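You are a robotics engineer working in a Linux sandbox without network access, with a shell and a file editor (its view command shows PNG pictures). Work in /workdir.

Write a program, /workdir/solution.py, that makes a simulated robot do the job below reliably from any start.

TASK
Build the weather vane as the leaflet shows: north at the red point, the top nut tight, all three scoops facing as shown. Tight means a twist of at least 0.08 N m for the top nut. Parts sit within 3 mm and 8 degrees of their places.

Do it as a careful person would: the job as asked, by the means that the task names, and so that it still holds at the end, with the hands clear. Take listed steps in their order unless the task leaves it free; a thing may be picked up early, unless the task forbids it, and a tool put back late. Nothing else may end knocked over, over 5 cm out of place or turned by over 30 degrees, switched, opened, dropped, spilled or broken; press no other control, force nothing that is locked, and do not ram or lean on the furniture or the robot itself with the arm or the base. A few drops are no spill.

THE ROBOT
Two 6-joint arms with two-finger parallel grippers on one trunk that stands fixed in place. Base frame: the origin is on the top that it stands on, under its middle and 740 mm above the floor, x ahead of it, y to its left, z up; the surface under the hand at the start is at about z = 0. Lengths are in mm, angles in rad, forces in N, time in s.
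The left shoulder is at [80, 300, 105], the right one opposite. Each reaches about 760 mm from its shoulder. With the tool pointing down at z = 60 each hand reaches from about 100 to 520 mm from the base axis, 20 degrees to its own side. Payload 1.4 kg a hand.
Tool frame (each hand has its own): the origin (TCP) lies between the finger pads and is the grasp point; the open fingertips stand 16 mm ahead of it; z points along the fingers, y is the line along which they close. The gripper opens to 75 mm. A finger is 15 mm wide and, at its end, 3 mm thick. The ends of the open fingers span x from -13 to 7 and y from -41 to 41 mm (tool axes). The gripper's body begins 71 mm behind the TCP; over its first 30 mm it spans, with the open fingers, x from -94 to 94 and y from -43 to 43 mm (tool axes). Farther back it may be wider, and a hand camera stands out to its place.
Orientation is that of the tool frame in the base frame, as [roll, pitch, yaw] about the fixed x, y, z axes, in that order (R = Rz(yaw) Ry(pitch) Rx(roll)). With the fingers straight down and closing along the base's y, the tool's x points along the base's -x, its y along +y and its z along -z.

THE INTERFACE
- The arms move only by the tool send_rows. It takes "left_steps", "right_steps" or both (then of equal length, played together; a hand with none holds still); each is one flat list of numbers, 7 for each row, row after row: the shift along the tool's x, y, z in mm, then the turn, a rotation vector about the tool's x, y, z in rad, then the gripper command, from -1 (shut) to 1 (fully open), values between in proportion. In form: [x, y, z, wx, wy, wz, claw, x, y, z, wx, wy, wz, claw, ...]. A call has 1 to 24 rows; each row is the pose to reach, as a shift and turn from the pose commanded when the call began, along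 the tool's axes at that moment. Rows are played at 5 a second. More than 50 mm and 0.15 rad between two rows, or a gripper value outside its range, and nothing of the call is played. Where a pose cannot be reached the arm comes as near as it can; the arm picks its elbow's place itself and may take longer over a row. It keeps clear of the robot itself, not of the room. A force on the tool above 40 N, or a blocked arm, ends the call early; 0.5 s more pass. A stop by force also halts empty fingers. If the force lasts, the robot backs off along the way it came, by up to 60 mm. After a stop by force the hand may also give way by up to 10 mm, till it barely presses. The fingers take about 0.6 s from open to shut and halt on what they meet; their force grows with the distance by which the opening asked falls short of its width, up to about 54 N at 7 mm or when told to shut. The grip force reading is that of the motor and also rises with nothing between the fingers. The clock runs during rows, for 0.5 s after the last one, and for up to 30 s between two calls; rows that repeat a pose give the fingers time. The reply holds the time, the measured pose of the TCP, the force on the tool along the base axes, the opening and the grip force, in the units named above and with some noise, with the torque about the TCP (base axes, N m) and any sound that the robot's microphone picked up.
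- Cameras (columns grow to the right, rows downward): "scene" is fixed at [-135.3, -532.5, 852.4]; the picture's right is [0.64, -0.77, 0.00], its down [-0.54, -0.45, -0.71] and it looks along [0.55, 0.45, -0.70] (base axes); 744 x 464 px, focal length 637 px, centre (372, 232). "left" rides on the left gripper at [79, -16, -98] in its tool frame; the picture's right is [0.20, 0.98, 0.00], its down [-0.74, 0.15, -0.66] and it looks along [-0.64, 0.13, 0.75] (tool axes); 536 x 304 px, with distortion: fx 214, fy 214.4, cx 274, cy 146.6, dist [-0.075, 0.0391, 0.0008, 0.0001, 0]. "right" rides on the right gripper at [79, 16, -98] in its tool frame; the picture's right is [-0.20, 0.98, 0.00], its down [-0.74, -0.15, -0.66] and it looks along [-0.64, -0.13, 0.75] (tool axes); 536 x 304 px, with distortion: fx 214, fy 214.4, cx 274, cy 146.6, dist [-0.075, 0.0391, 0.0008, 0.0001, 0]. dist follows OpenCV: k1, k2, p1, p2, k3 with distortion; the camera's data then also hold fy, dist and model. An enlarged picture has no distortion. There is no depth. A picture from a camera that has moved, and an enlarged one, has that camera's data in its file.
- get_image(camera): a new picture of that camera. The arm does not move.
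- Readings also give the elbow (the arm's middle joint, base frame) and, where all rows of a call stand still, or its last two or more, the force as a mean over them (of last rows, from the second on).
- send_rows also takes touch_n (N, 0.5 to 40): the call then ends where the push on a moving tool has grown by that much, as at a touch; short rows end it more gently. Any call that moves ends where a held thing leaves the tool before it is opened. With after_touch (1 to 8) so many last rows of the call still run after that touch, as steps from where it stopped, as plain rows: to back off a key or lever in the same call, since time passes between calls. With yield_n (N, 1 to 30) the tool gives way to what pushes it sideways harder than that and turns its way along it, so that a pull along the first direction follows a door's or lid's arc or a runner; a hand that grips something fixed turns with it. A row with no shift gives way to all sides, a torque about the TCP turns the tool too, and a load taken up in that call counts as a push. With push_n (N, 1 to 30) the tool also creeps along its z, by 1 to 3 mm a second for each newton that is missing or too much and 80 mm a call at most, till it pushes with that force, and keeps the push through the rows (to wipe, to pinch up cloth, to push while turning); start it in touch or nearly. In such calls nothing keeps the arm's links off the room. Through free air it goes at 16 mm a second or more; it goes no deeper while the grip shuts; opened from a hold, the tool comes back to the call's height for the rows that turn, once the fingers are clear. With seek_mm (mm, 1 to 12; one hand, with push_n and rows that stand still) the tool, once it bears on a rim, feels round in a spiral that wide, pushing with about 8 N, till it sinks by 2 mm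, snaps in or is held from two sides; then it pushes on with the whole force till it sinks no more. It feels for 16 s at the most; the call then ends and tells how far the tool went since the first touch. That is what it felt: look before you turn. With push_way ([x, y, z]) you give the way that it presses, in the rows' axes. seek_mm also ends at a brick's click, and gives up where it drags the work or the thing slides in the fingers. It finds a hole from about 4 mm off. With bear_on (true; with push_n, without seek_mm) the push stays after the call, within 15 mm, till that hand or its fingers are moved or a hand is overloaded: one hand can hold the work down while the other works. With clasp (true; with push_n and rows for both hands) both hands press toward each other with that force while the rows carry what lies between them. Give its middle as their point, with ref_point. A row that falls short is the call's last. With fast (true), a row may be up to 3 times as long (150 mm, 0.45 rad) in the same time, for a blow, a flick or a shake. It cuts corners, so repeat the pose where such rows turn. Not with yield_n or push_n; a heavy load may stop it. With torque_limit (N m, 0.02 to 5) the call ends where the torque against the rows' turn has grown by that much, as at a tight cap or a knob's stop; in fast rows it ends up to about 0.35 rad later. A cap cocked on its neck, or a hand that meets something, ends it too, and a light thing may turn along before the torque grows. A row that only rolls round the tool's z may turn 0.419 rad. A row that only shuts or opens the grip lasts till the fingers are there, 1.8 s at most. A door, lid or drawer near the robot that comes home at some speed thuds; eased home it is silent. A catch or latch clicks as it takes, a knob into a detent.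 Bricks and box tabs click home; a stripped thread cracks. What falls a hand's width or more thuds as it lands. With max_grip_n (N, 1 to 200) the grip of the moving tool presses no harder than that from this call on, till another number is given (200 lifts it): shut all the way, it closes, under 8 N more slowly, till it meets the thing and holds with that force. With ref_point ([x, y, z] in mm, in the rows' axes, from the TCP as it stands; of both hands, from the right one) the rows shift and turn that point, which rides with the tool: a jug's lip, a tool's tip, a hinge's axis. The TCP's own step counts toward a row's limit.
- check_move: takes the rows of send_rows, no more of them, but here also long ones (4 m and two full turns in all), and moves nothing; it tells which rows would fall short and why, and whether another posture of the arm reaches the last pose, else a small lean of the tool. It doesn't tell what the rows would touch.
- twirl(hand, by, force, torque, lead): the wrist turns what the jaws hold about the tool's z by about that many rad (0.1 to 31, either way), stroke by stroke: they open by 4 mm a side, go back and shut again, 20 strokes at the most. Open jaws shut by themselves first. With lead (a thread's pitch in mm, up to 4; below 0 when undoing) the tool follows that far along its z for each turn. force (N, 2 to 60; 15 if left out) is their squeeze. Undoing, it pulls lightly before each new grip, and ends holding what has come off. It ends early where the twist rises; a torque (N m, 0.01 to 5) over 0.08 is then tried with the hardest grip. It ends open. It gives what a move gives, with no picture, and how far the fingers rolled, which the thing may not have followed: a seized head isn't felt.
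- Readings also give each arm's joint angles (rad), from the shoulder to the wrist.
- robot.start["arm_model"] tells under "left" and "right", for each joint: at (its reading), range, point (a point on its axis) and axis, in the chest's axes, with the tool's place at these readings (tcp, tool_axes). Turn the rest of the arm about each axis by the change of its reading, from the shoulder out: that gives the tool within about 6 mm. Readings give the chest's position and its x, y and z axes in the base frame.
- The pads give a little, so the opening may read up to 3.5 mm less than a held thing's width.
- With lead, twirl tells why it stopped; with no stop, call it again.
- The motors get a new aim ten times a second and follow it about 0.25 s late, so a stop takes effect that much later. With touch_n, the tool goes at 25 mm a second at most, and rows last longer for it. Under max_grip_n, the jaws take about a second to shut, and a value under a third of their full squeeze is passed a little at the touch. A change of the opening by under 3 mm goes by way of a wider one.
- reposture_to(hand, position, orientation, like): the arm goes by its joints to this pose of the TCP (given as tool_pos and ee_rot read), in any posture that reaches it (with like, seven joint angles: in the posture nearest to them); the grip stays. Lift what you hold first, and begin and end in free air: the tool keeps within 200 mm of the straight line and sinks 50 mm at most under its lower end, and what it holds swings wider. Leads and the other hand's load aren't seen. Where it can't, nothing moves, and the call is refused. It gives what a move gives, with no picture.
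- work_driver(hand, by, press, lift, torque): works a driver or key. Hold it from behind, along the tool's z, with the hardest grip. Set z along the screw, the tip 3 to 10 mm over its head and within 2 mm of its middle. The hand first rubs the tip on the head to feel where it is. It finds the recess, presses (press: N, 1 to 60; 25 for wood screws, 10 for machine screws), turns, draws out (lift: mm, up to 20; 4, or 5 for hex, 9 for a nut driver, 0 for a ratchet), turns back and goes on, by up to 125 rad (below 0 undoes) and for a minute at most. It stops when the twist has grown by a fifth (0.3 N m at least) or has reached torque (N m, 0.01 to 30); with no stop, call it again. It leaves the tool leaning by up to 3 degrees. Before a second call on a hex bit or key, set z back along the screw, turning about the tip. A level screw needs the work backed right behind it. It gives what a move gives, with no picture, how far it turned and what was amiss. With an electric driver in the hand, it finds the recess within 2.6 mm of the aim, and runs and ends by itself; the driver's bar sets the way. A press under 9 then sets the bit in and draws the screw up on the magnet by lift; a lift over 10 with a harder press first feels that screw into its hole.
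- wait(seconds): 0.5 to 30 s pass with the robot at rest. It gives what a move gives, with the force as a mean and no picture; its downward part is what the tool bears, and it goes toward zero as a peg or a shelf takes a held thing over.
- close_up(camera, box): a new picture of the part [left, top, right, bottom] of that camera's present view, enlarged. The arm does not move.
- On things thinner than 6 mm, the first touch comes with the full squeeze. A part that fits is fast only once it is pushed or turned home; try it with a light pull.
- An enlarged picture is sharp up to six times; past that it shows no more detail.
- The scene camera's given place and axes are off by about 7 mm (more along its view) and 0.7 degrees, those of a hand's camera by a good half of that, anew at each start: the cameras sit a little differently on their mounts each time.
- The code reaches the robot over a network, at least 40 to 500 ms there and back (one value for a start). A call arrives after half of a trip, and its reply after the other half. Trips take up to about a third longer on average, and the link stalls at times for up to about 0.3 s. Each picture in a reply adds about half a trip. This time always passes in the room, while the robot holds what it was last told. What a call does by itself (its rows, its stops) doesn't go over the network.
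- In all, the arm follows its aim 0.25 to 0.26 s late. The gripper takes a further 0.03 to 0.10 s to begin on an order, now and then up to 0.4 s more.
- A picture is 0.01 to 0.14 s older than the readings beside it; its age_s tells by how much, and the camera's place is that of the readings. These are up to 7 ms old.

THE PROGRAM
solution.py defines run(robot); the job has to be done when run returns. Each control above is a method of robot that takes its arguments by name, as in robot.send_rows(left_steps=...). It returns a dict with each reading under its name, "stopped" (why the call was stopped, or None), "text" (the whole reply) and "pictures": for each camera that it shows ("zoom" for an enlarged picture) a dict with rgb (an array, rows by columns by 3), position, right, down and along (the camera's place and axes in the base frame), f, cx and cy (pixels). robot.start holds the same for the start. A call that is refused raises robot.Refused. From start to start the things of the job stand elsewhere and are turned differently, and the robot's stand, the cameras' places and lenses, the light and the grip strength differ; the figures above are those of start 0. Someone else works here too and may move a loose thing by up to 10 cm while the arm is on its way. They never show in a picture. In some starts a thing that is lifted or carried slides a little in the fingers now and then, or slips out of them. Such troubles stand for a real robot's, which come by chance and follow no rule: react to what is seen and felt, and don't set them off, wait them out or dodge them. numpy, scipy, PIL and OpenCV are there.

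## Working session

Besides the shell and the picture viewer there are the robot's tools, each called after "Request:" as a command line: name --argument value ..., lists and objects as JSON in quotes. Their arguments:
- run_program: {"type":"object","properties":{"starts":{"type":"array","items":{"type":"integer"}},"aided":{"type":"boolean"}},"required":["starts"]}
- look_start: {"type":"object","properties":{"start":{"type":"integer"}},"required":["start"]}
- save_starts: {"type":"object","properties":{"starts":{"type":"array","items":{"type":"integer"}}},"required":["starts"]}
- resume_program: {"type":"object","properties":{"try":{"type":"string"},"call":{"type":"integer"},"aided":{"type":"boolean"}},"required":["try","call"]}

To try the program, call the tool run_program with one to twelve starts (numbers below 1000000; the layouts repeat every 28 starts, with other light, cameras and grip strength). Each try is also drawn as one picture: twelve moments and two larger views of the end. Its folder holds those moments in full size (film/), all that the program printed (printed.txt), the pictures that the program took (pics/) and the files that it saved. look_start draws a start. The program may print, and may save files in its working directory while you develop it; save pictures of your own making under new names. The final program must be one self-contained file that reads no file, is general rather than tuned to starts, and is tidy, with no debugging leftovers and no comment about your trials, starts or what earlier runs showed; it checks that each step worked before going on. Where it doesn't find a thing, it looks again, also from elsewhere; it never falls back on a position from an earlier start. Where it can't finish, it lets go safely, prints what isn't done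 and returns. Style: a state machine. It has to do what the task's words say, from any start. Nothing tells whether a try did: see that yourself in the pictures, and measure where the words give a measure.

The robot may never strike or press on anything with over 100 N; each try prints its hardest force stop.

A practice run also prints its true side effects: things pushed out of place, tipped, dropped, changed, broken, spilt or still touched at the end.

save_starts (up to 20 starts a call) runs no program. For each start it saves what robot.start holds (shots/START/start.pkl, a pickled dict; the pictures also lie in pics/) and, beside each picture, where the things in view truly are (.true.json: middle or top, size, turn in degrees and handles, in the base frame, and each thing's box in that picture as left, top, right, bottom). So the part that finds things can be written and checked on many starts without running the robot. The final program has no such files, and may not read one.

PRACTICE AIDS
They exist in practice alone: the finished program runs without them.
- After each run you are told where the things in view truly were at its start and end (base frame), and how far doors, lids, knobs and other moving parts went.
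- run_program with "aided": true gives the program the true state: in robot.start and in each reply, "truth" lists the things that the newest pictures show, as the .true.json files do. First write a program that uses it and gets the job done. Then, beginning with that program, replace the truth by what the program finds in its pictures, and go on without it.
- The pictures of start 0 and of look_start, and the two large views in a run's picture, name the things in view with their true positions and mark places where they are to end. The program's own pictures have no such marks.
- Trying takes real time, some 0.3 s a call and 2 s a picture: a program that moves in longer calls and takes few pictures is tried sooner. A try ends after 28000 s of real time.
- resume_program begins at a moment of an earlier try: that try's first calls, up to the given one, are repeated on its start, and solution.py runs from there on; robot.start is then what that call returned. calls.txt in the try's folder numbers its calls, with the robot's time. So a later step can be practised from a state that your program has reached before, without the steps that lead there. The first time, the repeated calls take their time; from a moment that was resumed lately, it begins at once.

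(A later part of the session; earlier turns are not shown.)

```bash
cd /workdir && cat src/k_work.py
```

```text
# ---------------------------------------------------------------- where the parts go

SIGN_TURNS = {'north': 0, 'west': 1, 'south': 2, 'east': 3}
STACK = {'sleeve': DISC_TOP, 'arrow': DISC_TOP + 65, 'wheel': DISC_TOP + 110, 'nut': SHOULDER + 1}
SLEEVE_FLIP = pose(65 * Z, rot(X * np.pi))
SCOOP_SEATS = [spin(k * 2 * np.pi / 3) @ upright((WHEEL_RING, -STEM_BACK, WHEEL_SOCKET_FLOOR - STEM_END), np.pi / 2)
               for k in range(3)]


def goal_of(room, thing, turning=None):
    """Where a part is to go; a scoop may count on a turn of the wheel at the cost turning."""
    base, kind = room.base.pose, thing.kind
    if kind in SIGNS:
        seat = base @ spin(SIGN_TURNS[kind] * np.pi / 2) @ pose((SOCKET_RING, 0, DISC_TOP))
        return Goal([seat, seat @ spin(np.pi)], 24)
    if kind in STACK:
        return Goal([base @ upright(STACK[kind] * Z, yaw * DEG) for yaw in range(0, 360, 10)], MAST_TOP - STACK[kind] + 12)
    seats = [room.part('wheel').pose @ seat for seat in SCOOP_SEATS]
    seats = [seat for seat in seats if all(norm(seat[:3, 3] - t.pose[:3, 3]) > 30 or t is thing for t in room.rotor())]
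    turns = np.zeros(1) if turning is None else np.arange(-180, 180, 10) * DEG
    poses = [room.about_mast(turn) @ seat for seat in seats for turn in turns]
    turns = np.tile(turns, len(seats))
    return Goal(poses, WHEEL_SOCKET_TOP - WHEEL_SOCKET_FLOOR + 14, (turns != 0) * (turning or 0) + 0.15 * np.abs(turns), turns)


def seat_near(room, thing, T):
    """Of the places that a part may have on the vane, the one nearest to a pose."""
    return min(goal_of(room, thing).poses, key=lambda seat: norm((seat - T)[:3] * [20, 20, 20, 1]))


def resting_places(room, thing, count=7):
    """Poses in which a part lies still, on the spots with the most room round them."""
    shape, radius = thing.shape, norm(thing.shape.half)
    obstacles = room.obstacles(but=[thing, room.board])

    def apart(points):
        return np.min([t.shape.gap(apply(inv(t.pose), points), 200) for t in obstacles], 0)

    def lies_free(T, level):
        points = apply(T, shape.filling[:, :3])
        return room.floor(points).max() <= level and apart(points).min() > 8

    spots = np.array([(x, y, 0.0) for x in range(180, 500, 20) for y in range(-400, 401, 20)])
    spots[:, 2] = room.floor(spots)
    even = np.ptp(room.floor(spots[:, None] + ring(min(radius, 35) + 10, 0, 12)), axis=1) == 0
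    gaps = apart(spots + 10 * Z)
    costs = np.maximum(1 - (gaps - radius) / 70, 0) + np.linalg.norm(spots - [300, 0, 0], axis=1) / 900
    costs[~even | (gaps < min(radius, 35) + 12)] = np.inf
    places = []
    for _ in range(count):
        i = costs.argmin()
        if np.isfinite(costs[i]):
            ways = [(laid(shape, turn, spots[i]), costs[i] + rest[4]) for rest in STEADY[thing.kind] for turn in turns_of(rest)]
            places += [way for way in ways if lies_free(way[0], spots[i, 2])]
            costs[np.linalg.norm(spots - spots[i], axis=1) < 90] = np.inf
    if not places:
        raise Setback(f'no free spot to lay the {thing.kind} on')
    return Goal([T for T, _ in places], 25, [cost for _, cost in places])


def any_way_down(arm, places):
    """The same spots, for a part that is laid down with the hand turned much as it is."""
    shape = arm.held.shape
    corners = [apply(T, np.vstack(shape.corners)) for T in places.poses]
    spots = thinned(np.array([np.r_[apply(T, shape.middle)[:2], c[:, 2].min()] for T, c in zip(places.poses, corners)]), 20)
    turns = [leaning((0, 0, 0), heading * DEG, lean * DEG)[:3, :3] @ arm.grip[:3, :3]
             for heading in range(-90, 91, 30) for lean in (0, 25, 50)]
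    return Goal([laid(shape, turn, spot) for spot in spots for turn in turns], places.rise)


def plan_relay(planner, start, goal):
    """A plan that lays a part down so that a second grip can take it to its goal."""
    room = planner.room
    places = resting_places(room, planner.thing)
    onward = np.full(len(places.poses), np.inf)
    for arm in room.arms:
        ends = planner.costs + planner.reach(arm, planner.grips, goal).min(1)
        grips, ends = planner.grips[np.isfinite(ends)], ends[np.isfinite(ends)]
        for i, T in enumerate(places.poses if len(grips) else []):
            tools = T @ grips
            high = (tools[:, 2, :3] @ BODY_BALLS[:, :3].T - BODY_BALLS[:, 3]).min(1) + tools[:, 2, 3] > room.floor(T[:3, 3]) + 3
            onward[i] = min(onward[i], np.min((ends + strain(planner.taking(arm, tools)))[high], initial=np.inf))
    places.costs += onward
    for _ in range(5):
        plan = planner.plan(start, places)
        if plan is None or planner.plan(plan.seat, goal, 200):
            return plan
        places.costs[[norm(difference(T, plan.seat) / [1, 1, 1, 0.02, 0.02, 0.02]) < 40 for T in places.poses]] = np.inf
    return None


# ---------------------------------------------------------------- close looks

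# The wheel sits loosely on the mast, and tips by about this much.
WHEEL_PLAY = 1.7 * DEG


def anchor(room, view, target):
    """Corrects the pose of a view by the edges of a thing whose place is known. Returns whether it shows them."""
    room.screen(view, [target])
    starts = [target.pose] + [start.pose for start in slide(target.shape, [target.pose], view, 7, 1, 0.8)]
    loose = target.kind == 'wheel'
    prior = stiffness(1.4, np.array([WHEEL_PLAY, WHEEL_PLAY, 0.4 * DEG]) if loose else 0.15 * DEG)
    found = best_fit(target.shape, starts, [view], prior, None, 6 * loose, 0.62, (3, 2, 1.2, 0.8))
    show('anchor', view, [(target.shape, found.pose)], found, target.pose)
    if found.score > 0.3:
        view.pose = target.pose @ inv(found.pose) @ view.pose
    return found.score > 0.3


def look_at(room, arm, thing):
    """Where a loose part is, by a look from the hand that is about to take it; None if it is gone."""
    view = room.screen(arm.look(thing.corners, 16), [thing])
    starts = [thing.pose] + [start.pose for start in slide(thing.shape, [thing.pose], view, 10, 1, 0.7)]
    found = best_fit(thing.shape, starts, [view], thing.info, tries=12)
    show('look ' + thing.kind, view, [(thing.shape, found.pose)], found, thing.pose)
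    there = found.score > 0.28 and colour_share(view, thing.kind, found.pose) > 0.5
    return found.pose if there and (thing.kind != 'scoop' or stem_seen(view, found.pose) > -0.2) else None


def fit_held(room, arm, views):
    """Finds how the held part lies between the pads. Returns whether the views show it."""
    if arm.empty:
        raise Setback(f'the {arm.held.kind} has slipped out')
    thing, tool = arm.held, arm.tool
    thing.pose, axes = tool @ arm.grip, np.kron(np.eye(2), tool[:3, :3])
    views = [room.screen(view, [thing]) for view in views]
    rock, good = (4 * DEG, 0.5) if thing.kind == 'scoop' else (0.7 * DEG, 0.62)
    spins = thing.kind in ('arrow', 'wheel')

    def prior(shift, turn):
        spread = np.linalg.inv(axes @ stiffness([shift, 1.0, shift], [rock, turn, rock]) @ axes.T)
        spread[3:, 3:] += spins * (3 * DEG) ** 2 * np.outer(thing.pose[:3, 2], thing.pose[:3, 2])
        return np.linalg.inv(spread)

    def seek(T):
        starts = [shifted(T, depth * unit(thing.centre - views[-1].eye)) for depth in (0, -3.5, 3.5, -7, 7)]
        found = best_fit(thing.shape, starts, views, prior(2, 3 * DEG), None, 16, good + 0.08, (3, 2, 1.2, 0.8))
        if found.score > good:
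            return found
        wide, slips = prior(7, 15 * DEG), itertools.product((-7, 0, 7), (-7, 0, 7), range(-30, 31, 10))
        starts = [tool @ pose((x, 0, z + 6), rot(Y * pitch * DEG)) @ pose(-6 * Z) @ inv(tool) @ T for x, z, pitch in slips]
        rough = sorted((fit(thing.shape, start, views, wide, (4, 2), 70, T) for start in starts), key=lambda f: -f.score)
        slid = best_fit(thing.shape, [f.pose for f in rough[:4]], views, wide, T, 10, good + 0.08, (3, 2, 1.2, 0.8))
        return slid if slid.score > found.score + 0.05 else found

    def stem_lacks(T):
        return thing.kind == 'scoop' and sum(stem_seen(view, T) for view in views) < -0.15

    found = seek(thing.pose)
    if stem_lacks(found.pose) or spins and found.score < 0.5:
        spun = seek(best_spin(thing.kind, found.pose, views))
        found = found if spins and found.score > spun.score else spun
    for view in views:
        show('held ' + thing.kind, view, [(thing.shape, found.pose)], found, thing.pose)
    if found.score < 0.22 or max(colour_share(view, thing.kind, found.pose) for view in views) < 0.4 or stem_lacks(found.pose):
        return False
    arm.grip, thing.pose = inv(tool) @ found.pose, found.pose
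    return True


def read_wheel(room, views, span=60):
    """Finds how far the wheel has turned, within span degrees or whole thirds of a turn. Returns whether it is seen."""
    wheel, rotor = room.part('wheel'), room.rotor()
    views = [room.screen(view, rotor) for view in views]
    starts = [wheel.pose @ spin(yaw * DEG) for yaw in range(-span, span + 1, 3)]
    prior = stiffness(1.5 if len(views) == 1 else 0.6, np.array([WHEEL_PLAY, WHEEL_PLAY, 4 * DEG]))
    fits = [fit(wheel.shape, start.pose, views, prior, (3, 2, 1.2), anchor=pose(wheel.pose[:3, 3], start.pose[:3, :3]))
            for start in slide(wheel.shape, starts, views[0], 4, 3, 0.8)]
    found = max(fits, key=lambda f: f.score, default=Fit(wheel.pose))
    for view in views:
        show('wheel', view, [(wheel.shape, found.pose)], found, wheel.pose)
    if found.score < 0.33:
        return False

    def match(turn):
        places = [room.about_mast(turn) @ thing.pose for thing in rotor if thing is not wheel]
        return sum(colour_share(views[0], 'scoop', T) for T in places) - 0.1 * abs(turn)

    turn = difference(found.pose, wheel.pose)[5]
    turn_rotor(room, max((turn + third * 2 * np.pi / 3 for third in ((-1, 0, 1) if span == 60 else (0,))), key=match))
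    return True


def turn_rotor(room, turn):
    for thing in room.rotor():
        thing.pose = room.about_mast(turn) @ thing.pose


def find_wheel(room):
    """Looks at the wheel on the mast from above, to see how it is turned."""
    wheel = room.part('wheel')
    points = apply(wheel.pose, np.vstack([ring(74, 18, 12), ring(40, 8, 6)]))
    for attempt in range(4):
        eyes, _, elevation, distance = room.around(points.mean(0), (190, 330), (25 * DEG, 75 * DEG))
        costs = distance / 400 - elevation + attempt * room.random.uniform(0, 0.5, len(eyes))
        arm = min(room.arms if attempt % 2 else room.arms[::-1], key=lambda a: a.held is not None)
        if room.visit(arm, points, eyes, costs, subject=room.rotor()) and read_wheel(room, [arm.look(points)]):
            return
    raise Setback('the wheel is not seen on the mast')


def measure(room, arm, lookers, target, points):
    """Finds where the held part is against the target, by pictures that show both."""
    views = [looker.look(points) for looker in lookers]
    if target.kind == 'wheel':
        read_wheel(room, views, 6)
    if not any([anchor(room, view, target) for view in views]):
        raise Setback(f'the {target.kind} is not seen where it was')
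    if not fit_held(room, arm, views):
        raise Setback(f'the {arm.held.kind} is not seen in the hand')


def side_view(room, arm, postures, points):
    """Sends the second arm to where it sees the points across the first one's line of sight. Returns who can look."""
    helper, middle = room.other(arm), points.mean(0)
    own = azimuth((arm.tool_at(postures[0]) @ arm.camera())[:3, 3] - middle)
    busy = arm.body(postures, hand_balls(arm.side, arm.reading('grip_width') + 4))
    for distances in ((150, 330), (250, 480)):
        eyes, bearing, elevation, distance = room.around(middle, distances, (5 * DEG, 50 * DEG))
        costs = 1.5 * np.cos(bearing - own) ** 2 + distance / 400 + np.abs(elevation - 20 * DEG)
        if room.visit(helper, points, eyes, costs, busy, 18):
            return [helper, arm]
    return [arm]


def sight_fitted(room, arm, thing):
    """A fit of a part that has been let go at its place, by a picture from where an arm is; None if it is not seen."""
    target = room.part('wheel') if thing.kind == 'scoop' else room.base
    points = np.vstack([thing.corners, apply(thing.pose, box(50, 50, (-20, 0)))])
    if thing.kind in ('scoop', 'wheel'):
        points = np.vstack([points, room.part('wheel').corners])
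    if arm.blind(apply(inv(arm.tool @ arm.camera()), thing.corners)).mean() > 0.6:
        return None
    view = arm.look(points)
    if thing.kind in ('scoop', 'wheel') and not read_wheel(room, [view]):
        return None
    anchor(room, view, target)
    room.screen(view, [thing])
    turns = range(-180, 180, 4) if thing.kind == 'arrow' else (0,)
    starts = [start.pose for start in slide(thing.shape, [thing.pose @ spin(turn * DEG) for turn in turns], view, 3, 1)]
    if not starts:
        return None
    seat = pose(thing.pose[:3, 3], starts[0][:3, :3])
    prior = stiffness((1, 1, 4), np.array([2, 2, 3]) * DEG)
    found = best_fit(thing.shape, [shifted(seat, h * Z) for h in (0, 4, 8, 12)], [view], prior, tries=8, good=0.6)
    show('check ' + thing.kind, view, [(thing.shape, found.pose)], found, seat)
    if found.score < 0.36 or found.share < 0.25 or colour_share(view, thing.kind, found.pose) < 0.5:
        return None
    if thing.kind == 'arrow':
        thing.pose = seat
    return found


def visit_fitted(room, thing, attempt):
    """Takes an arm to a fresh view of a part on the vane. Returns the arm, or None."""
    arms = sorted(room.arms, key=lambda a: norm(thing.centre[:2] - [60, 300 * a.side]))
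    for arm in arms[::-1] if attempt % 2 else arms:
        eyes, _, elevation, distance = room.around(thing.centre, (170, 340), (12 * DEG, 55 * DEG))
        facing = np.abs(unit(eyes - thing.centre) @ thing.pose[:3, 0]) * (thing.kind in SIGNS)
        costs = distance / 300 + np.abs(elevation - 30 * DEG) - 0.6 * facing + room.random.uniform(0, 0.4, len(eyes))
        if room.visit(arm, thinned(thing.corners, 10), eyes, costs, subject=[thing]):
            return arm
    return None
```

```bash
cd /workdir && cat src/f_arm.py && cat tmp/lg.py && cat tmp/ed.py && cat xb.sh rs.sh
```

```text
# ---------------------------------------------------------------- moving an arm

class Setback(Exception):
    """A step went wrong; the job may go on after a new look."""


class Refusal(Setback):
    """The robot would not make a move that was planned."""


# Spreads of an arm's errors: six joint zeros, the pose of its foot and the pose of its camera.
SPREADS = np.r_[np.array([0.4, 0.5, 1.5, 2, 2, 2.5]) * DEG, 6, 4, 2.5, np.array([0.2, 0.4, 0.2]) * DEG,
                3, 3, 3, np.array([0.2, 0.3, 0.2]) * DEG]
USUAL_ERRORS = np.r_[np.zeros(10), -0.85 * DEG, np.zeros(7)]
JOINT_SPRINGS = np.array([80, 80, 80, 10, 10, 10]) * 1000.0


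class Link:
    """The robot and its latest readings, which both arms share."""

    def __init__(self, robot):
        self.robot = robot
        self.note(robot.start)

    def note(self, reply):
        self.readings = reply
        self.poses = {name: pose(reply[f'{name}_tool_pos'],
                                 Rotation.from_euler('xyz', reply[f'{name}_ee_rot']).as_matrix())
                      for name in ('left', 'right')}


class Arm:
    """One arm. Joint angles are as read; poses are true ones unless they are called read."""

    def __init__(self, link, name):
        self.link, self.name, self.side = link, name, 1 if name == 'left' else -1
        self.aim, self.opening = self.read_pose(), 75.0
        view = View(link.robot.start['pictures'][name])
        palm = view.log[int(view.centre[1] + 1.3 * PALM * view.f):-8, view.size[0] // 3:-view.size[0] // 3]
        self.cast = np.median(palm[..., ::2] - palm[..., 1:2], (0, 1))
        self.mount, self.lens = inv(self.aim) @ view.pose, (view.f, view.centre + 0.5, view.size)
        self.errors, self.sightings, self.fingers = USUAL_ERRORS.copy(), [], None
        self.held, self.grip = None, np.eye(4)

    def reading(self, what):
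        return self.link.readings[f'{self.name}_{what}']

    def read_pose(self):
        return self.link.poses[self.name]

    @property
    def q(self):
        return inverse(self.side, self.read_pose())

    @property
    def tool(self):
        return self.tool_at(self.q)

    @property
    def aimed(self):
        """Where the tool would be if it had followed its command."""
        return self.tool_at(inverse(self.side, self.aim))

    @property
    def empty(self):
        return self.reading('grip_width') < 1.2

    def foot(self, errors):
        return shifted(turned_about(np.eye(4), np.array([60, 300 * self.side, 60]), errors[9:12]), errors[6:9])

    def tool_at(self, q, errors=None):
        errors = self.errors if errors is None else errors
        return self.foot(errors) @ forward(self.side, q + errors[:6] + sag(self.side, q))

    def camera(self, errors=None):
        """The camera's pose in the tool's frame."""
        errors = self.errors if errors is None else errors
        return nudged(self.mount, errors[12:])

    def joints(self, T):
        q = inverse(self.side, inv(self.foot(self.errors)) @ T) - self.errors[:6]
        return q - sag(self.side, q)

    def load(self, opening=None):
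        """Balls round the hand and round what it holds, in the tool's frame."""
        balls = hand_balls(self.side, self.reading('grip_width') if opening is None else opening)
        return np.vstack([balls, placed(self.held.shape.filling, self.grip)]) if self.held else balls

    def balls(self, q, load):
        """Centres (n, balls, 3) and radii of the load's balls and then of the links', for joint angles (n, 6)."""
        q = np.atleast_2d(q)
        shoulder, elbow, wrist, cuff, tool = chain(self.side, q + self.errors[:6] + sag(self.side, q))
        links = [wrist + cuff @ [x, 0, -WRIST] for x in (70, 40)]
        links += [wrist + t * (elbow - wrist) for t in (0, 0.2, 0.4, 0.6, 0.8)]
        links += [elbow + t * (shoulder - elbow) for t in (0, 0.2, 0.4, 0.6, 0.8)]
        centres = apply(self.foot(self.errors), np.concatenate([carried(load, tool), np.stack(links, 1)], 1))
        return centres, np.r_[load[:, 3], 38, 38, 45, 42, 42, 42, 50, 52, 45, 42, 42, 45]

    def body(self, q=None, load=None):
        """Balls (x, y, z, radius) round the whole arm, at one or more postures."""
        centres, radii = self.balls(self.q if q is None else q, self.load() if load is None else load)
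        return np.c_[centres.reshape(-1, 3), np.tile(radii, len(centres))]

    def steps(self, read_poses):
        """The arguments of a call that has one row for each read pose."""
        claw = np.clip(self.opening / 37.5 - 1, -1, 1)
        rows, turn = [], np.zeros(3)
        for step in inv(self.aim) @ np.array(read_poses):
            short = rotvec(step)
            turn = short if norm(short - turn) < np.pi else short - 2 * np.pi * unit(short)
            rows += [*step[:3, 3], *turn, claw]
        return {f'{self.name}_steps': [float(value) for value in rows]}

    def play(self, read_poses, rest=0, **options):
        """Plays one row for each read pose. Returns why the robot stopped, if it did."""
        read_poses = list(read_poses) + [read_poses[-1]] * rest
        if not np.isfinite(read_poses).all():
            raise Setback(f'the {self.name} arm cannot reach that far')
        for first in range(0, len(read_poses), 24):
            chunk = read_poses[first:first + 24]
            reply = self.link.robot.send_rows(**self.steps(chunk), **options)
            self.link.note(reply)
            self.aim = chunk[-1]
            if reply['stopped'] or 'out of reach' in reply['text']:
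                self.aim = self.read_pose()
                return reply['stopped'] or 'out of reach'
        return None

    def allows(self, route):
        """Whether the robot, which keeps clear of itself, would go along a route of joint angles."""
        poses = self.rows(route, 12)
        picks = np.unique(np.linspace(0, len(poses) - 1, 24).astype(int))
        return 'fall short' not in self.link.robot.check_move(**self.steps([poses[i] for i in picks]))['text']

    def rows(self, route, pace):
        """Read poses along a route of joint angles, eased at both ends, at most pace mm apart."""
        route = np.vstack([inverse(self.side, self.aim), route])
        fine = np.vstack([np.linspace(a, b, 12, endpoint=False) for a, b in zip(route, route[1:])] + [route[-1]])
        poses = forward(self.side, fine)
        shifts = np.linalg.norm(np.diff(poses[:, :3, 3], axis=0), axis=1)
        turns = Rotation.from_matrix(poses[1:, :3, :3] @ poses[:-1, :3, :3].transpose(0, 2, 1)).magnitude()
        clock = np.r_[0, np.cumsum(np.maximum(shifts / pace, turns / min(0.135, pace / 150)) + 1e-9)]
        speeds = np.r_[0.5, np.ones(int(np.ceil(clock[-1])) - 1), 0.5] if clock[-1] > 1 else np.ones(1)
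        ticks = np.cumsum(speeds) / speeds.sum() * clock[-1]
        return list(forward(self.side, np.stack([np.interp(ticks, clock, column) for column in fine.T], -1)))

    def follow(self, route, pace=40, rest=0):
        """Goes along a route of joint angles through free air; if something is in the way, it stops pushing."""
        stopped = self.play(self.rows(route, pace), rest)
        miss = difference(self.aim, self.read_pose())
        if not stopped and (norm(miss[:3]) > 20 or norm(miss[3:]) > 6 * DEG):
            stopped = self.play(self.rows([self.q], 10), 2) or 'it touches something'
        if stopped:
            raise Setback(f'the {self.name} arm was held up ({stopped})')

    def line(self, T):
        """Joint angles along the straight way to a pose."""
        start = self.aimed
        step = difference(T, start)
        count = int(max(norm(step[:3]) / 15, norm(step[3:]) / 0.08)) + 1
        route = self.joints(np.array([nudged(start, step * k / count) for k in range(1, count + 1)]))
        if slack(route).min() < 0:
            raise Setback(f'the {self.name} arm cannot reach that far')
        return route

    def glide(self, T, pace=15, rest=0):
        self.follow(self.line(T), pace, rest)

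    def settle(self, T, within=0.8, tries=2):
        """Brings the tool to a pose close by, making up for the friction in the joints."""
        for _ in range(tries):
            miss = difference(T, self.tool)
            if norm(miss[:3]) < within and norm(miss[3:]) < within * DEG:
                break
            self.glide(nudged(self.aimed, 0.7 * miss), 6, 2)

    def pressing(self, T, point, force):
        """The read pose to command so that the tool, held at T by what it touches at point, pushes with force."""
        q = self.joints(T)
        tools = forward(self.side, q + np.vstack([np.zeros(6), 1e-4 * np.eye(6)]))
        places = tools @ np.r_[apply(inv(T), point), 1]
        torques = (places[1:, :3] - places[0, :3]) @ force / 1e-4
        return forward(self.side, q + torques / JOINT_SPRINGS)

    def set_jaws(self, opening, rest=0, **options):
        self.opening = opening
        self.play([self.aim], rest, **options)

    def blind(self, local):
        """Which points, given in the camera's frame, are out of its picture or behind the open hand."""
        f, centre, size = self.lens
        pixels = local[..., :2] / np.maximum(local[..., 2:], 1) * f + centre
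        mask = np.ones(size[::-1], np.uint8)
        mask[14:int(centre[1] + PALM * f) - 6, 20:-20] = 0
        for *place, radius in placed(finger_pair(75), inv(self.camera())):
            spot = np.array(place[:2]) / place[2] * f + centre
            cv2.circle(mask, tuple(spot.astype(int)), int(radius / place[2] * f + 7), 1, -1)
        pixels = np.clip(np.nan_to_num(pixels), 0, size - 1).astype(int)
        return mask[pixels[..., 1], pixels[..., 0]] > 0

    def look(self, points=None, border=12):
        """A picture of the hand's camera, enlarged round the points if there are any."""
        f, centre, size = self.lens
        if points is None:
            picture = self.link.robot.get_image(camera=self.name)['pictures'][self.name]
        else:
            local = apply(inv(self.tool @ self.camera()), points)
            flat = local[:, :2] / np.maximum(local[:, 2:], 20)
            square = np.minimum(np.sum(flat ** 2, 1, keepdims=True), 2)
            pixels = np.clip(flat * (1 - 0.075 * square + 0.039 * square ** 2) * f + centre, 0, size)
            low, high = pixels.min(0), pixels.max(0)
            half = np.clip(np.max(((high - low) / 2 + border) / size), 0.09, 0.5) * size
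            middle = np.clip((low + high) / 2, half, size - half)
            frame = [int(round(value)) for value in (*(middle - half), *(middle + half))]
            picture = self.link.robot.close_up(camera=self.name, box=frame)['pictures']['zoom']
        view = View(picture, self.cast)
        self.link.poses[self.name] = view.pose @ inv(self.mount)
        view.pose = self.tool @ self.camera()
        return view
# python3 tmp/lg.py RUN first last  : compact log between calls
import sys,re
L=open(f'/workdir/runs/{sys.argv[1]}/log.txt').read().split('== STATE ')
a,b=int(sys.argv[2]),int(sys.argv[3])
for blk in L[1:]:
    if a<=int(blk[:4])<=b:
        for i,l in enumerate(blk.split('\n')):
            if not l.strip() or l.startswith('stroke'): continue
            l=re.sub(r'\s+',' ',l).strip(); l=re.sub(r'(\d\.\d)\d',r'\1',l) if 'guide' in l or 'shut' in l else re.sub(r'(?<=[\[ ])(-?\d+\.\d)\d(?=[ \]].*\]|\])',r'\1',l) if False else l
            l=re.sub(r'lag \[.*?\] F','F',l).replace('wind ','').replace('.0,',',').replace('.0]',']').replace('[ ','[').replace(' ]',']')
            l=re.sub(r' cpu=\d+','',l)
            m=re.match(r'(\d+ [a-z ]+ [\d.]+) \[(.*)\]',l)
            if m: l=m.group(1)+' ['+' '.join('%.1f'%float(x) for x in m.group(2).split())+']'
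            print(('\n= ' if i==0 else '| ')+l,end=' ')
def sub(path, old, new, count=1):
    s = open('/workdir/src/' + path).read()
    assert s.count(old) >= 1, (path, old[:60])
    assert count != 1 or s.count(old) == 1, ('ambiguous', path, old[:60])
    open('/workdir/src/' + path, 'w').write(s.replace(old, new))
def between(path, start, end, new):
    s = open('/workdir/src/' + path).read()
    i = s.index(start); k = s.index(end, i) if end else len(s)
    open('/workdir/src/' + path, 'w').write(s[:i] + new + s[k:])
#!/bin/bash
# usage: xb.sh LIMIT files...   (development build with watchdog)
L=$1; shift
(cat "$@"; echo; echo "LIMIT = $L"; cat tmp/watchdog.py) > solution.py; python3 -m py_compile solution.py
#!/bin/bash
# usage: rs.sh RUN/st/file.pkl STATES [limit]
echo "RESUME = '/workdir/runs/$1'; STATES = $2" > tmp/res_cfg.py
./xb.sh ${3:-2400} src/*.py tmp/dev.py tmp/res_cfg.py tmp/res.py
```

```bash
cd /workdir && cat src/g_room.py && cat tmp/dev.py tmp/full.py
```

```text
# ---------------------------------------------------------------- the room and ways through it

class Thing:
    def __init__(self, kind, shape, T=None):
        self.kind, self.shape, self.pose = kind, shape, T
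        self.info, self.fitted, self.last = stiffness(3, 3 * DEG), False, None
        self.tries = []

    def moved(self, move):
        return Thing(self.kind, self.shape, move @ self.pose)

    def note(self, found):
        """Takes over a fit, allowing for the error in the camera's pose."""
        self.pose = found.pose
        self.info = np.linalg.inv(np.linalg.inv(found.info + stiffness(8, 0.3)) + np.linalg.inv(stiffness(1.8, 1.2 * DEG)))
        self.last = self.centre

    def shunning(self, arm, tools):
        """The cost of tool poses like those by which an arm has tried to take it before."""
        costs = np.zeros(len(tools))
        for side, T, cost in self.tries:
            apart = np.linalg.norm((tools - T)[:, :3] * [105, 105, 105, 1], axis=(1, 2))
            costs += (side == arm.side) * cost * np.maximum(1 - apart / 100, 0)
        return costs

    @property
    def centre(self):
        return apply(self.pose, self.shape.middle)

    @property
    def corners(self):
        return apply(self.pose, np.vstack(self.shape.corners))


class Cloud:
    """Balls (x, y, z, radius) as an obstacle."""

    def __init__(self, balls):
        sizes = np.ceil(2 * np.log2(np.maximum(balls[:, 3], 4)))
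        self.groups = [(cKDTree(balls[sizes == size, :3]), balls[sizes == size, 3].max()) for size in np.unique(sizes)]
        self.low, self.high = (balls[:, :3] - balls[:, 3:]).min(0), (balls[:, :3] + balls[:, 3:]).max(0)

    def gap(self, points, within):
        gap = np.linalg.norm(np.maximum(np.maximum(self.low - points, points - self.high), 0), axis=-1)
        near = gap < within
        if near.any():
            gap[near] = np.min([tree.query(points[near])[0] - radius for tree, radius in self.groups], 0)
        return gap


class Router:
    """Searches a way between two postures that keeps the wanted clearance and height, except close to its ends."""

    LEVERS = np.array([380, 400, 330, 220, 170, 110])

    def __init__(self, room, arm, goal, wanted):
        self.room, self.arm, self.wanted = room, arm, wanted
        self.load, self.obstacles = arm.load(), room.obstacles(arm)
        self.ends = np.array([inverse(arm.side, arm.aim), goal])
        self.at_ends = self.measures(self.ends) - [1.5, 3]

    def measures(self, q):
        centres, radii = self.arm.balls(q, self.load)
        gaps = self.room.clearance(self.arm, q, self.load, self.obstacles, self.wanted[0] + 2)
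        return np.c_[gaps, (centres[..., 2] - radii).min(1)]

    def length(self, way):
        return np.linalg.norm(np.diff(way, axis=0) * self.LEVERS, axis=1).sum()

    def free(self, way):
        for spacing in (110, 18):
            q = np.vstack([np.linspace(a, b, int(self.length([a, b]) / spacing) + 2)[1:] for a, b in zip(way, way[1:])])
            away = np.linalg.norm((q[:, None] - self.ends) * self.LEVERS, axis=2)
            needed = np.minimum((self.at_ends + away[..., None] * [0.08, 0.25]).min(1), self.wanted)
            if np.any(self.measures(q) < needed):
                return False
        return True

    @staticmethod
    def raised(q, by):
        return np.clip(q + by * np.array([0, -1, -0.3, 0.3, 0, 0]), REACH_LOW, REACH_HIGH)

    def search(self):
        """Tries plain arcs first, and then grows a tree of ways from either end."""
        (start, goal), random, rises = self.ends, self.room.random, (0.1, 0.25, 0.5, 0.8)
        arcs = [[start, goal]] + [[start, self.raised((start + goal) / 2, by), goal] for by in (0.1, 0.2, 0.35, 0.5, 0.7)]
        arcs += [[start, self.raised(start, a), self.raised(goal, b), goal] for a in rises for b in rises]
        for way in sorted(arcs, key=self.length):
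            if self.free(way):
                return way
        trees = [[start]], [[goal]]
        for turn, spread in enumerate(np.linspace(0.1, 0.5, 300)):
            own, other = trees if turn % 2 else trees[::-1]
            branch = own[random.integers(len(own))]
            tip = self.raised(branch[-1] + random.normal(0, spread, 6) * [0.8, 0.6, 0.8, 0.8, 0.6, 0.6], random.uniform(0, spread))
            if self.free([branch[-1], tip]):
                own.append(branch + [tip])
                for rest in sorted(other, key=lambda way: self.length([tip, way[-1]]))[:2]:
                    if self.free([tip, rest[-1]]):
                        way = own[-1] + rest[::-1]
                        return self.shortened(way if turn % 2 else way[::-1])
        return None

    def shortened(self, way):
        for i in range(len(way) - 2, 0, -1):
            if self.free([way[i - 1], way[i + 1]]):
                del way[i]
        return way


TRUNK = Block(box((-250, 55), 116, (0, 800)))
FEET = Block(*(box((-30, 112), (y - 104, y + 104), (0, 8)) for y in (-300, 300)))
BOARD = box((-135, 215), 900, (-BOARD_TOP, 0))
RACKS = Shape([(box((RACK_X - 10, RACK_X + 10), span, (0, RACK_TOP)), 'wood') for span in ((150, 420), (-395, -165))]
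              + [(lathe([(4, 0), (4, 20)], 12) + peg, 'wood') for peg in ((-60, 160, 0), (30, 270, 0))])
TRAY = Block(box((-25, 95), (455, 580), (-11, 12)), box((-20, 88), (468, 565), (0, 58)))
# The leaflet stands somewhere within its span, and always covers its core.
LEAFLET_FRONT, LEAFLET_SPAN, LEAFLET_CORE = 226.0, (-80.0, 475.0), (35.0, 360.0)
ARROW_SWEEP = Block(lathe([(91, 85), (91, 120)], 24))
ROTOR_SWEEP = Block(lathe([(90, 127), (90, 190)], 24))
HEADROOM = 82.0


def leaflet_block(span):
    return Block(np.vstack([box((LEAFLET_FRONT, 450), span, (-11, -11)), box((LEAFLET_FRONT + 109, 450), span, (270, 270))]))


class Room:
    """What stands where, and how far an arm keeps from it."""

    def __init__(self, arms):
        self.arms, self.things, self.base = arms, [Thing(kind, SHAPES[kind]) for kind in ORDER], None
        self.fixtures = [Thing('trunk', TRUNK, np.eye(4))]
        self.random = np.random.default_rng(0)

    def set_base(self, T):
        """The racks, the leaflet and the ball's tray stand round the base on and by its board."""
        self.base = Thing('base', BASE, T)
        self.racks = Thing('racks', RACKS, T)
        self.board = Thing('board', Block(BOARD), T)
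        self.leaflet = Thing('leaflet', None, T)
        around = [self.fixtures[0], Thing('feet', FEET, np.eye(4)), Thing('tray', TRAY, T)]
        self.fixtures = [*around, self.base, self.racks, self.board, self.leaflet]
        self.clutter = [*around, Thing('leaflet', leaflet_block(LEAFLET_CORE), T)]
        self.bound_leaflet()

    def bound_leaflet(self):
        """The leaflet stands somewhere behind the board, but it ends short of any part that lies beside it."""
        right, left = LEAFLET_SPAN
        for thing in self.things:
            corners = np.zeros((1, 3)) if thing.pose is None else apply(inv(self.leaflet.pose), thing.corners)
            if corners[:, 0].max() > LEAFLET_FRONT + 20 and corners[:, 1].max() < 30:
                right = max(right, corners[:, 1].max() + 15)
        self.leaflet.shape = leaflet_block((right, left))

    def in_the_open(self, eye, places, clutter=None):
        """Which places lie neither in nor behind the robot's foot, the tray or the leaflet."""
        backs = [(thing.shape, inv(thing.pose)) for thing in clutter or self.clutter]
        return ~np.any([shape.hides(apply(back, eye), apply(back, places), -4) for shape, back in backs], 0)

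    def floor(self, points):
        """Height of the compass disc, the board or the table under points."""
        local = apply(inv(self.board.pose), points)[..., :2]
        board = np.all((local > BOARD.min(0)[:2]) & (local < BOARD.max(0)[:2]), -1)
        disc = np.linalg.norm(points[..., :2] - self.base.pose[:2, 3], axis=-1) < 79
        return BOARD_TOP * board + DISC_TOP * disc

    def part(self, kind):
        return next(thing for thing in self.things if thing.kind == kind)

    def rotor(self):
        """The wheel and the scoops on it."""
        return [thing for thing in self.things if thing.fitted and thing.kind in ('wheel', 'scoop')]

    def about_mast(self, yaw):
        return self.base.pose @ spin(yaw) @ inv(self.base.pose)

    def other(self, arm):
        return self.arms[arm is self.arms[0]]

    def obstacles(self, arm=None, but=()):
        """All that stands about, and the second arm if the first is named."""
        held = [a.held for a in self.arms]
        found = [t for t in self.fixtures + self.things if t.pose is not None and t not in held and t not in but]
        if self.part('arrow').fitted and self.part('arrow') not in but:
            found.append(Thing('sweep', ARROW_SWEEP, self.base.pose))
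        return found + ([self.bulk(self.other(arm).body())] if arm else [])

    @staticmethod
    def bulk(balls):
        return Thing('arm', Cloud(balls + [0, 0, 0, 10]), np.eye(4))

    @staticmethod
    def gaps(centres, radii, obstacles, within=30):
        """Least distance from the obstacles and from the table of each set of balls."""
        gap = np.minimum((centres[..., 2] - radii).min(1), within)
        low, high = (centres - radii[:, None]).min((0, 1)), (centres + radii[:, None]).max((0, 1))
        for thing in obstacles:
            if isinstance(thing.shape, Block):
                outside = np.maximum(np.maximum(low - thing.centre, thing.centre - high), 0)
                if norm(outside) > norm(thing.shape.half) + within:
                    continue
            gap = np.minimum(gap, (thing.shape.gap(apply(inv(thing.pose), centres), radii + within) - radii).min(1))
        return gap

    def clearance(self, arm, q, load, obstacles, within=30):
        """How far the arm, in each posture, keeps from the obstacles and its hand from its own links."""
        if not len(q):
            return np.zeros(0)
        centres, radii = arm.balls(q, load)
        hand, sizes = centres[:, :len(load):3], radii[:len(load):3]
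        foot = np.maximum(np.hypot(hand[..., 0] - 60, np.abs(hand[..., 1]) - 300) - 64, hand[..., 2] - 165)
        upper = np.linalg.norm(hand[:, :, None] - centres[:, None, -5:], axis=-1).min(2) - 55
        return np.minimum(self.gaps(centres, radii, obstacles, within), (np.minimum(foot, upper) - sizes).min(1))

    def route(self, arm, goal):
        """Joint angles that take an arm to a posture, high above the loose things and clear of the rest; or None."""
        for wanted in ((16, HEADROOM), (10, 50), (5, 0)):
            route = Router(self, arm, goal, wanted).search()
            if route is not None:
                return np.array(route[1:])
        return None

    def travel(self, arm, goal, opening=None, onward=()):
        """Takes an arm to a posture, with the jaws at an opening, provided that it could go onward from there."""
        opening = arm.opening if opening is None else opening
        if opening < arm.opening:
            arm.set_jaws(opening)
        route = self.route(arm, goal)
        if route is None and self.send_away(self.other(arm)):
            route = self.route(arm, goal)
        if route is None:
            raise Setback(f'no free way for the {arm.name} arm')
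        if len(onward) and not arm.allows(np.vstack([route, onward])):
            raise Refusal(f'the {arm.name} arm would come too close to the robot')
        arm.follow(route, 30 if arm.held else 45, 2 * (opening == arm.opening))
        if opening > arm.opening:
            arm.set_jaws(opening)

    @staticmethod
    def parking(arm):
        return np.array([0.45 * arm.side, -0.35, 1.6, 1.1, 0, 0])

    def park(self, arm):
        route = self.route(arm, self.parking(arm))
        if route is None:
            raise Setback(f'no free way for the {arm.name} arm')
        arm.follow(route)

    def send_away(self, arm):
        """Parks an arm, unless it is parked or holds a part. Returns whether it has moved."""
        idle = not arm.held and np.abs(arm.q - self.parking(arm)).max() > 0.1
        if idle:
            self.park(arm)
        return idle

    def make_way(self, arm, postures, load):
        """Sends the second arm away if it is near the postures that an arm is going to take."""
        if self.gaps(*arm.balls(postures, load), [self.bulk(self.other(arm).body())]).min() < 18:
            self.send_away(self.other(arm))

    def screen(self, view, but=()):
        """Tells a view what may block its sight."""
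        things = [t for t in self.obstacles(but=but) if isinstance(t.shape, Shape)]
        view.blockers = [(t.shape, t.pose, 0.5) for t in things]
        view.blockers += [(a.held.shape, a.tool @ a.grip, 0.5) for a in self.arms if a.held and a.held not in but]
        view.balls = np.vstack([a.body(load=hand_balls(a.side, a.reading('grip_width'))) for a in self.arms])
        view.balls = view.balls[np.linalg.norm(view.balls[:, :3] - view.eye, axis=1) > view.balls[:, 3] + 3]
        return view

    def viewpoint(self, arm, points, eyes, costs, busy=None, margin=20, taste=None, subject=()):
        """The posture that puts an arm's camera at the cheapest of the eyes from which the points are in sight.

        busy are the balls of the second arm where it is going to be; taste gives the cost of postures;
        the things of the subject do not count as hiding the points.
        """
        count, camera = len(eyes), arm.camera()
        aslant = np.c_[self.random.uniform(-0.6, 0.6, count), self.random.uniform(-0.45, -0.1, count), np.ones(count)]
        sight = unit(points.mean(0) - eyes)
        across = np.cross(Z, sight) + self.random.normal(0, 0.8, (count, 3))

        def triad(first, second):
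            third = unit(np.cross(first, second))
            return np.stack([first, np.cross(third, first), third], -1)

        tools = np.tile(np.eye(4), (count, 1, 1))
        tools[:, :3, :3] = triad(sight, across) @ triad(unit(aslant) @ camera[:3, :3].T, Y).transpose(0, 2, 1)
        tools[:, :3, 3] = eyes - tools[:, :3, :3] @ camera[:3, 3]
        q = arm.joints(tools)
        load = arm.load(75)
        good = comfort(q) > 0.02
        lowest = (tools[:, 2, :3] @ load[::4, :3].T - load[::4, 3]).min(1) + tools[:, 2, 3]
        if any(thing.pose is None for thing in self.things):
            good &= lowest > HEADROOM + 10
        costs = costs + np.maximum(HEADROOM + 10 - lowest, 0) / 80
        q, tools, eyes = q[good], tools[good], eyes[good]
        blind = arm.blind((points - eyes[:, None]) @ (tools[:, :3, :3] @ camera[:3, :3]))
        plain = costs[good] + 0.12 * np.linalg.norm(q - arm.q, axis=1) + (taste(q) if taste else 0)
        order = np.argsort(plain + 4 * blind.mean(1))
        busy = self.other(arm).body() if busy is None else busy
        obstacles = self.obstacles() + [self.bulk(busy)]
        if self.rotor():
            obstacles.append(Thing('sweep', ROTOR_SWEEP, self.base.pose))
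        solid = [t for t in self.obstacles(but=subject) if isinstance(t.shape, Shape)]
        best, best_cost, tried = None, np.inf, 0
        for first in range(0, min(len(order), 1200), 30):
            batch = order[first:first + 30]
            if tried > 80 or plain[batch[0]] + 4 * blind[batch[0]].mean() > best_cost:
                break
            batch = batch[self.clearance(arm, q[batch], load[-45:], obstacles, margin + 1) > margin]
            for i in batch[self.clearance(arm, q[batch], load, obstacles, margin + 1) > margin]:
                hidden, tried = blind[i] | behind_balls(busy, eyes[i], points), tried + 1
                for thing in solid:
                    back = inv(thing.pose)
                    hidden |= thing.shape.hides(apply(back, eyes[i]), apply(back, points), -0.5)
                if plain[i] + 4 * hidden.mean() < best_cost:
                    best, best_cost = q[i], plain[i] + 4 * hidden.mean()
        return best

    def visit(self, arm, *wishes, **more):
        """Takes an arm, with open fingers, to a viewpoint. Returns whether there is one."""
        q = self.viewpoint(arm, *wishes, **more)
        if q is not None:
            self.travel(arm, q, 75)
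        return q is not None

    def around(self, point, distances, elevations, count=6000):
        """Eyes round a point, with their bearings, their elevations and their distances."""
        bearing = self.random.uniform(-np.pi, np.pi, count)
        elevation, distance = self.random.uniform(*elevations, count), self.random.uniform(*distances, count)
        ways = np.c_[np.cos(bearing) * np.cos(elevation), np.sin(bearing) * np.cos(elevation), np.sin(elevation)]
        return point + ways * distance[:, None], bearing, elevation, distance

# ---- development helpers
import pickle, time, os, builtins, traceback
def note(*a):
    with open('log.txt', 'a') as f: builtins.print(*a, file=f)
np.set_printoptions(precision=2, suppress=True, linewidth=170)
_shown = [0]
def show(name, view, items, found=None, before=None):
    im = (255 * (view.rgb / 255.) ** 0.7).astype(np.uint8).copy()
    for sh, T in items:
        t = Trace(sh, T, view, None, 400)
        if t.count:
            for p in t.pixels: cv2.circle(im, tuple(np.round(p * 16).astype(int)), 10, (0, 255, 0), -1, cv2.LINE_AA, 4)
    _shown[0] += 1
    text = '%03d %s' % (_shown[0], name) + (' %.2f' % found.score if found else '')
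    cv2.putText(im, text, (4, 14), 0, 0.5, (255, 0, 255), 1)
    os.makedirs('dbg', exist_ok=True)
    cv2.imwrite('dbg/%03d.jpg' % _shown[0], im[:, :, ::-1])
    keep = dict(vars(view)); keep.pop("chroma", None); keep.pop("log"); keep.pop('layers'); keep.pop('known'); keep['blockers'] = [(_kind(s), T, m) for s, T, m in view.blockers]
    pickle.dump((name, keep, [(_kind(s), T) for s, T in items], before), open('dbg/%03d.pkl' % _shown[0], 'wb'))
    note(text, difference(found.pose, before) * [1, 1, 1, 57.3, 57.3, 57.3] if before is not None else '')
def _kind(s):
    return next((k for k, v in {**SHAPES, 'base': BASE, 'racks': RACKS}.items() if v is s), None)
LOG = []
def report(arm, what, ref=None):
    LOG.append((what, arm.side, arm.aim, arm.read_pose(), {k: v for k, v in arm.link.readings.items() if k.startswith(arm.name)}, arm.grip)); pickle.dump(LOG, open('log.pkl', 'wb'))
    r = arm.link.readings; d = difference(arm.read_pose(), arm.aim) * [1, 1, 1, 57.3, 57.3, 57.3]
    extra = [l for l in r['text'].split('\n') if not l.startswith(('left', 'right', 'clock', 'chest', 'truth'))]
    note('  [%d t%.0f] %s lag' % (CALLS[0], r['clock'], what), d, 'F', np.array(r.get(arm.name + '_mean force', arm.reading('contact_force'))), 'w', arm.reading('grip_width'), arm.reading('gripper_force'),
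          '' if ref is None else difference(arm.tool @ arm.grip, ref) * [1, 1, 1, 57.3, 57.3, 57.3], r['stopped'] or '', ' '.join(extra)[:300])
SEEN = []; CALLS = [0]; SPENT = {}
class Counting:
    def __init__(self, robot): self._r = robot; self.start = robot.start; self.Refused = robot.Refused
    def __getattr__(self, name):
        def call(**k):
            t = time.time(); out = getattr(self._r, name)(**k); CALLS[0] += 1
            if out.get('stopped') or 'sound' in out.get('text', '').lower(): note('  !! call', CALLS[0], name, out.get('stopped'), [l for l in out['text'].split('\n') if 'sound' in l.lower() or 'stop' in l.lower()])
            for th in [t for t in out.get('truth') or [] if 'tilt' in t and 'centre' in t]:
                key = (th['name'], tuple(th['centre']), th['tilt'])
                if name != 'send_rows' and not any(k[0] == key[0] and norm(np.subtract(k[1], key[1])) < 2.5 and abs(k[2] - key[2]) < 3 for k in SEEN):
                    SEEN.append(key); note('     truth', CALLS[0], th['name'], th['centre'], th['yaw'], th['tilt'])
            s = SPENT.setdefault(name, [0, 0]); s[0] += 1; s[1] += round(time.time() - t, 2)
            return out
        return call
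def save(room, name, **more):
    state = dict(calls=CALLS[0], base=room.base.pose, things=[(t.kind, t.pose) for t in room.things], more=more,
                 arms=[dict(aim=a.aim, opening=a.opening, mount=a.mount, lens=a.lens, errors=a.errors, sightings=a.sightings, fingers=a.fingers, grip=a.grip, held=room.things.index(a.held) if a.held else None) for a in room.arms])
    pickle.dump(state, open(name + '.pkl', 'wb')); note('SAVED', name, 'after call', CALLS[0], 'cpu %.0f' % time.process_time(), SPENT)
def load(robot, path):
    state = pickle.load(open(path, 'rb')); link = Link(robot); arms = []
    things = [Thing(k, SHAPES[k], T) for k, T in state['things']]
    for name, d in zip(('left', 'right'), state['arms']):
        a = Arm.__new__(Arm); vars(a).update(d, link=link, name=name, side=1 if name == 'left' else -1, cast=np.zeros(2))
        a.held = None if d['held'] is None else things[d['held']]; arms.append(a)
    room = Room(arms); room.set_base(state['base']); room.things = things; CALLS[0] = state['calls']
    return room, state['more']
def from_truth(room, truth):
    b = [t for t in truth if 'base' in t['name']][0]['centre']; W = room.base.pose @ inv(upright((b[0], b[1], 11)))
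    for t in truth:
        kind = [k for k in SHAPES if k in t['name']]
        if kind and kind[0] != 'scoop':
            sh = SHAPES[kind[0]]; yaw = t['yaw'] * DEG + (np.pi / 2 if kind[0] in SIGNS else 0)
            T = upright(t['centre'], yaw) @ pose((0, 0, -t['size'][2] / 2))
            room.things.append(Thing(kind[0], sh, W @ T))
def all_truth(n):
    import json
    tr = {}
    for c in ('scene', 'left', 'right'):
        for t in json.load(open(f'/workdir/shots/{n % 28}/pics/000_{c}.true.json'))['things']: tr[(t['name'], tuple(t['centre']))] = t
    return list(tr.values())
def start_number():
    return int(os.path.basename(os.getcwd()).split('start')[1].split('_')[0])
import io
def _names():
    g = globals(); d = {('class', k): v for k, v in g.items() if isinstance(v, type) and k in ('Builder', 'Room', 'Arm', 'Link', 'Thing', 'Plan', 'Goal', 'Block', 'Shape', 'Fit', 'Cloud')}
    d.update({('shape', k): v for k, v in SHAPES.items()}); d.update({('obj', k): g[k] for k in ('BASE', 'RACKS', 'TRUNK', 'FEET', 'TRAY')}); return d
def checkpoint(b, state):
    ids = {id(v): k for k, v in _names().items()}; ids[id(b.robot)] = 'robot'
    class P(pickle.Pickler):
        def persistent_id(self, o): return ids.get(id(o))
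    ids[id(b.troubles)] = 'robot'
    link = b.room.arms[0].link; link.readings = {k: v for k, v in link.readings.items() if k not in ('pictures', 'truth')}
    os.makedirs('st', exist_ok=True); name = '%04d_%s_%s' % (CALLS[0], state.__name__, b.thing.kind if b.thing else '')
    with open('st/' + name + '.pkl', 'wb') as f: P(f).dump((b, state.__name__, CALLS[0]))
    note('== STATE', name, 't=%.0f cpu=%.0f' % (link.readings['clock'], time.process_time()))
def restore(robot, path):
    names = _names(); names['robot'] = robot
    class U(pickle.Unpickler):
        def persistent_load(self, k): return names[k]
    b, state, CALLS[0] = U(open(path, 'rb')).load()
    b.troubles = Setback, robot.Refused, ValueError
    for k, v in dict(failed=None, handovers=0, relays=collections.Counter()).items(): vars(b).setdefault(k, v)
    for t in b.room.things: vars(t).setdefault('tries', [])
    if not hasattr(b.room, 'clutter') and b.room.base: b.room.set_base(b.room.base.pose)
    for a in b.room.arms:
        if not hasattr(a, 'cast'): a.cast = CAST.get(a.name, np.zeros(2))
    return b, getattr(b, state)
CAST = {}

import builtins
def print(*a, **k):
    note('>>>', *a); builtins.print('[%d]' % CALLS[0], *a, **k)

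def run(robot):
    robot = Counting(robot); builder = Builder(robot)
    builder.run(builder.calibrate)
    note('END', SPENT, time.process_time())
```

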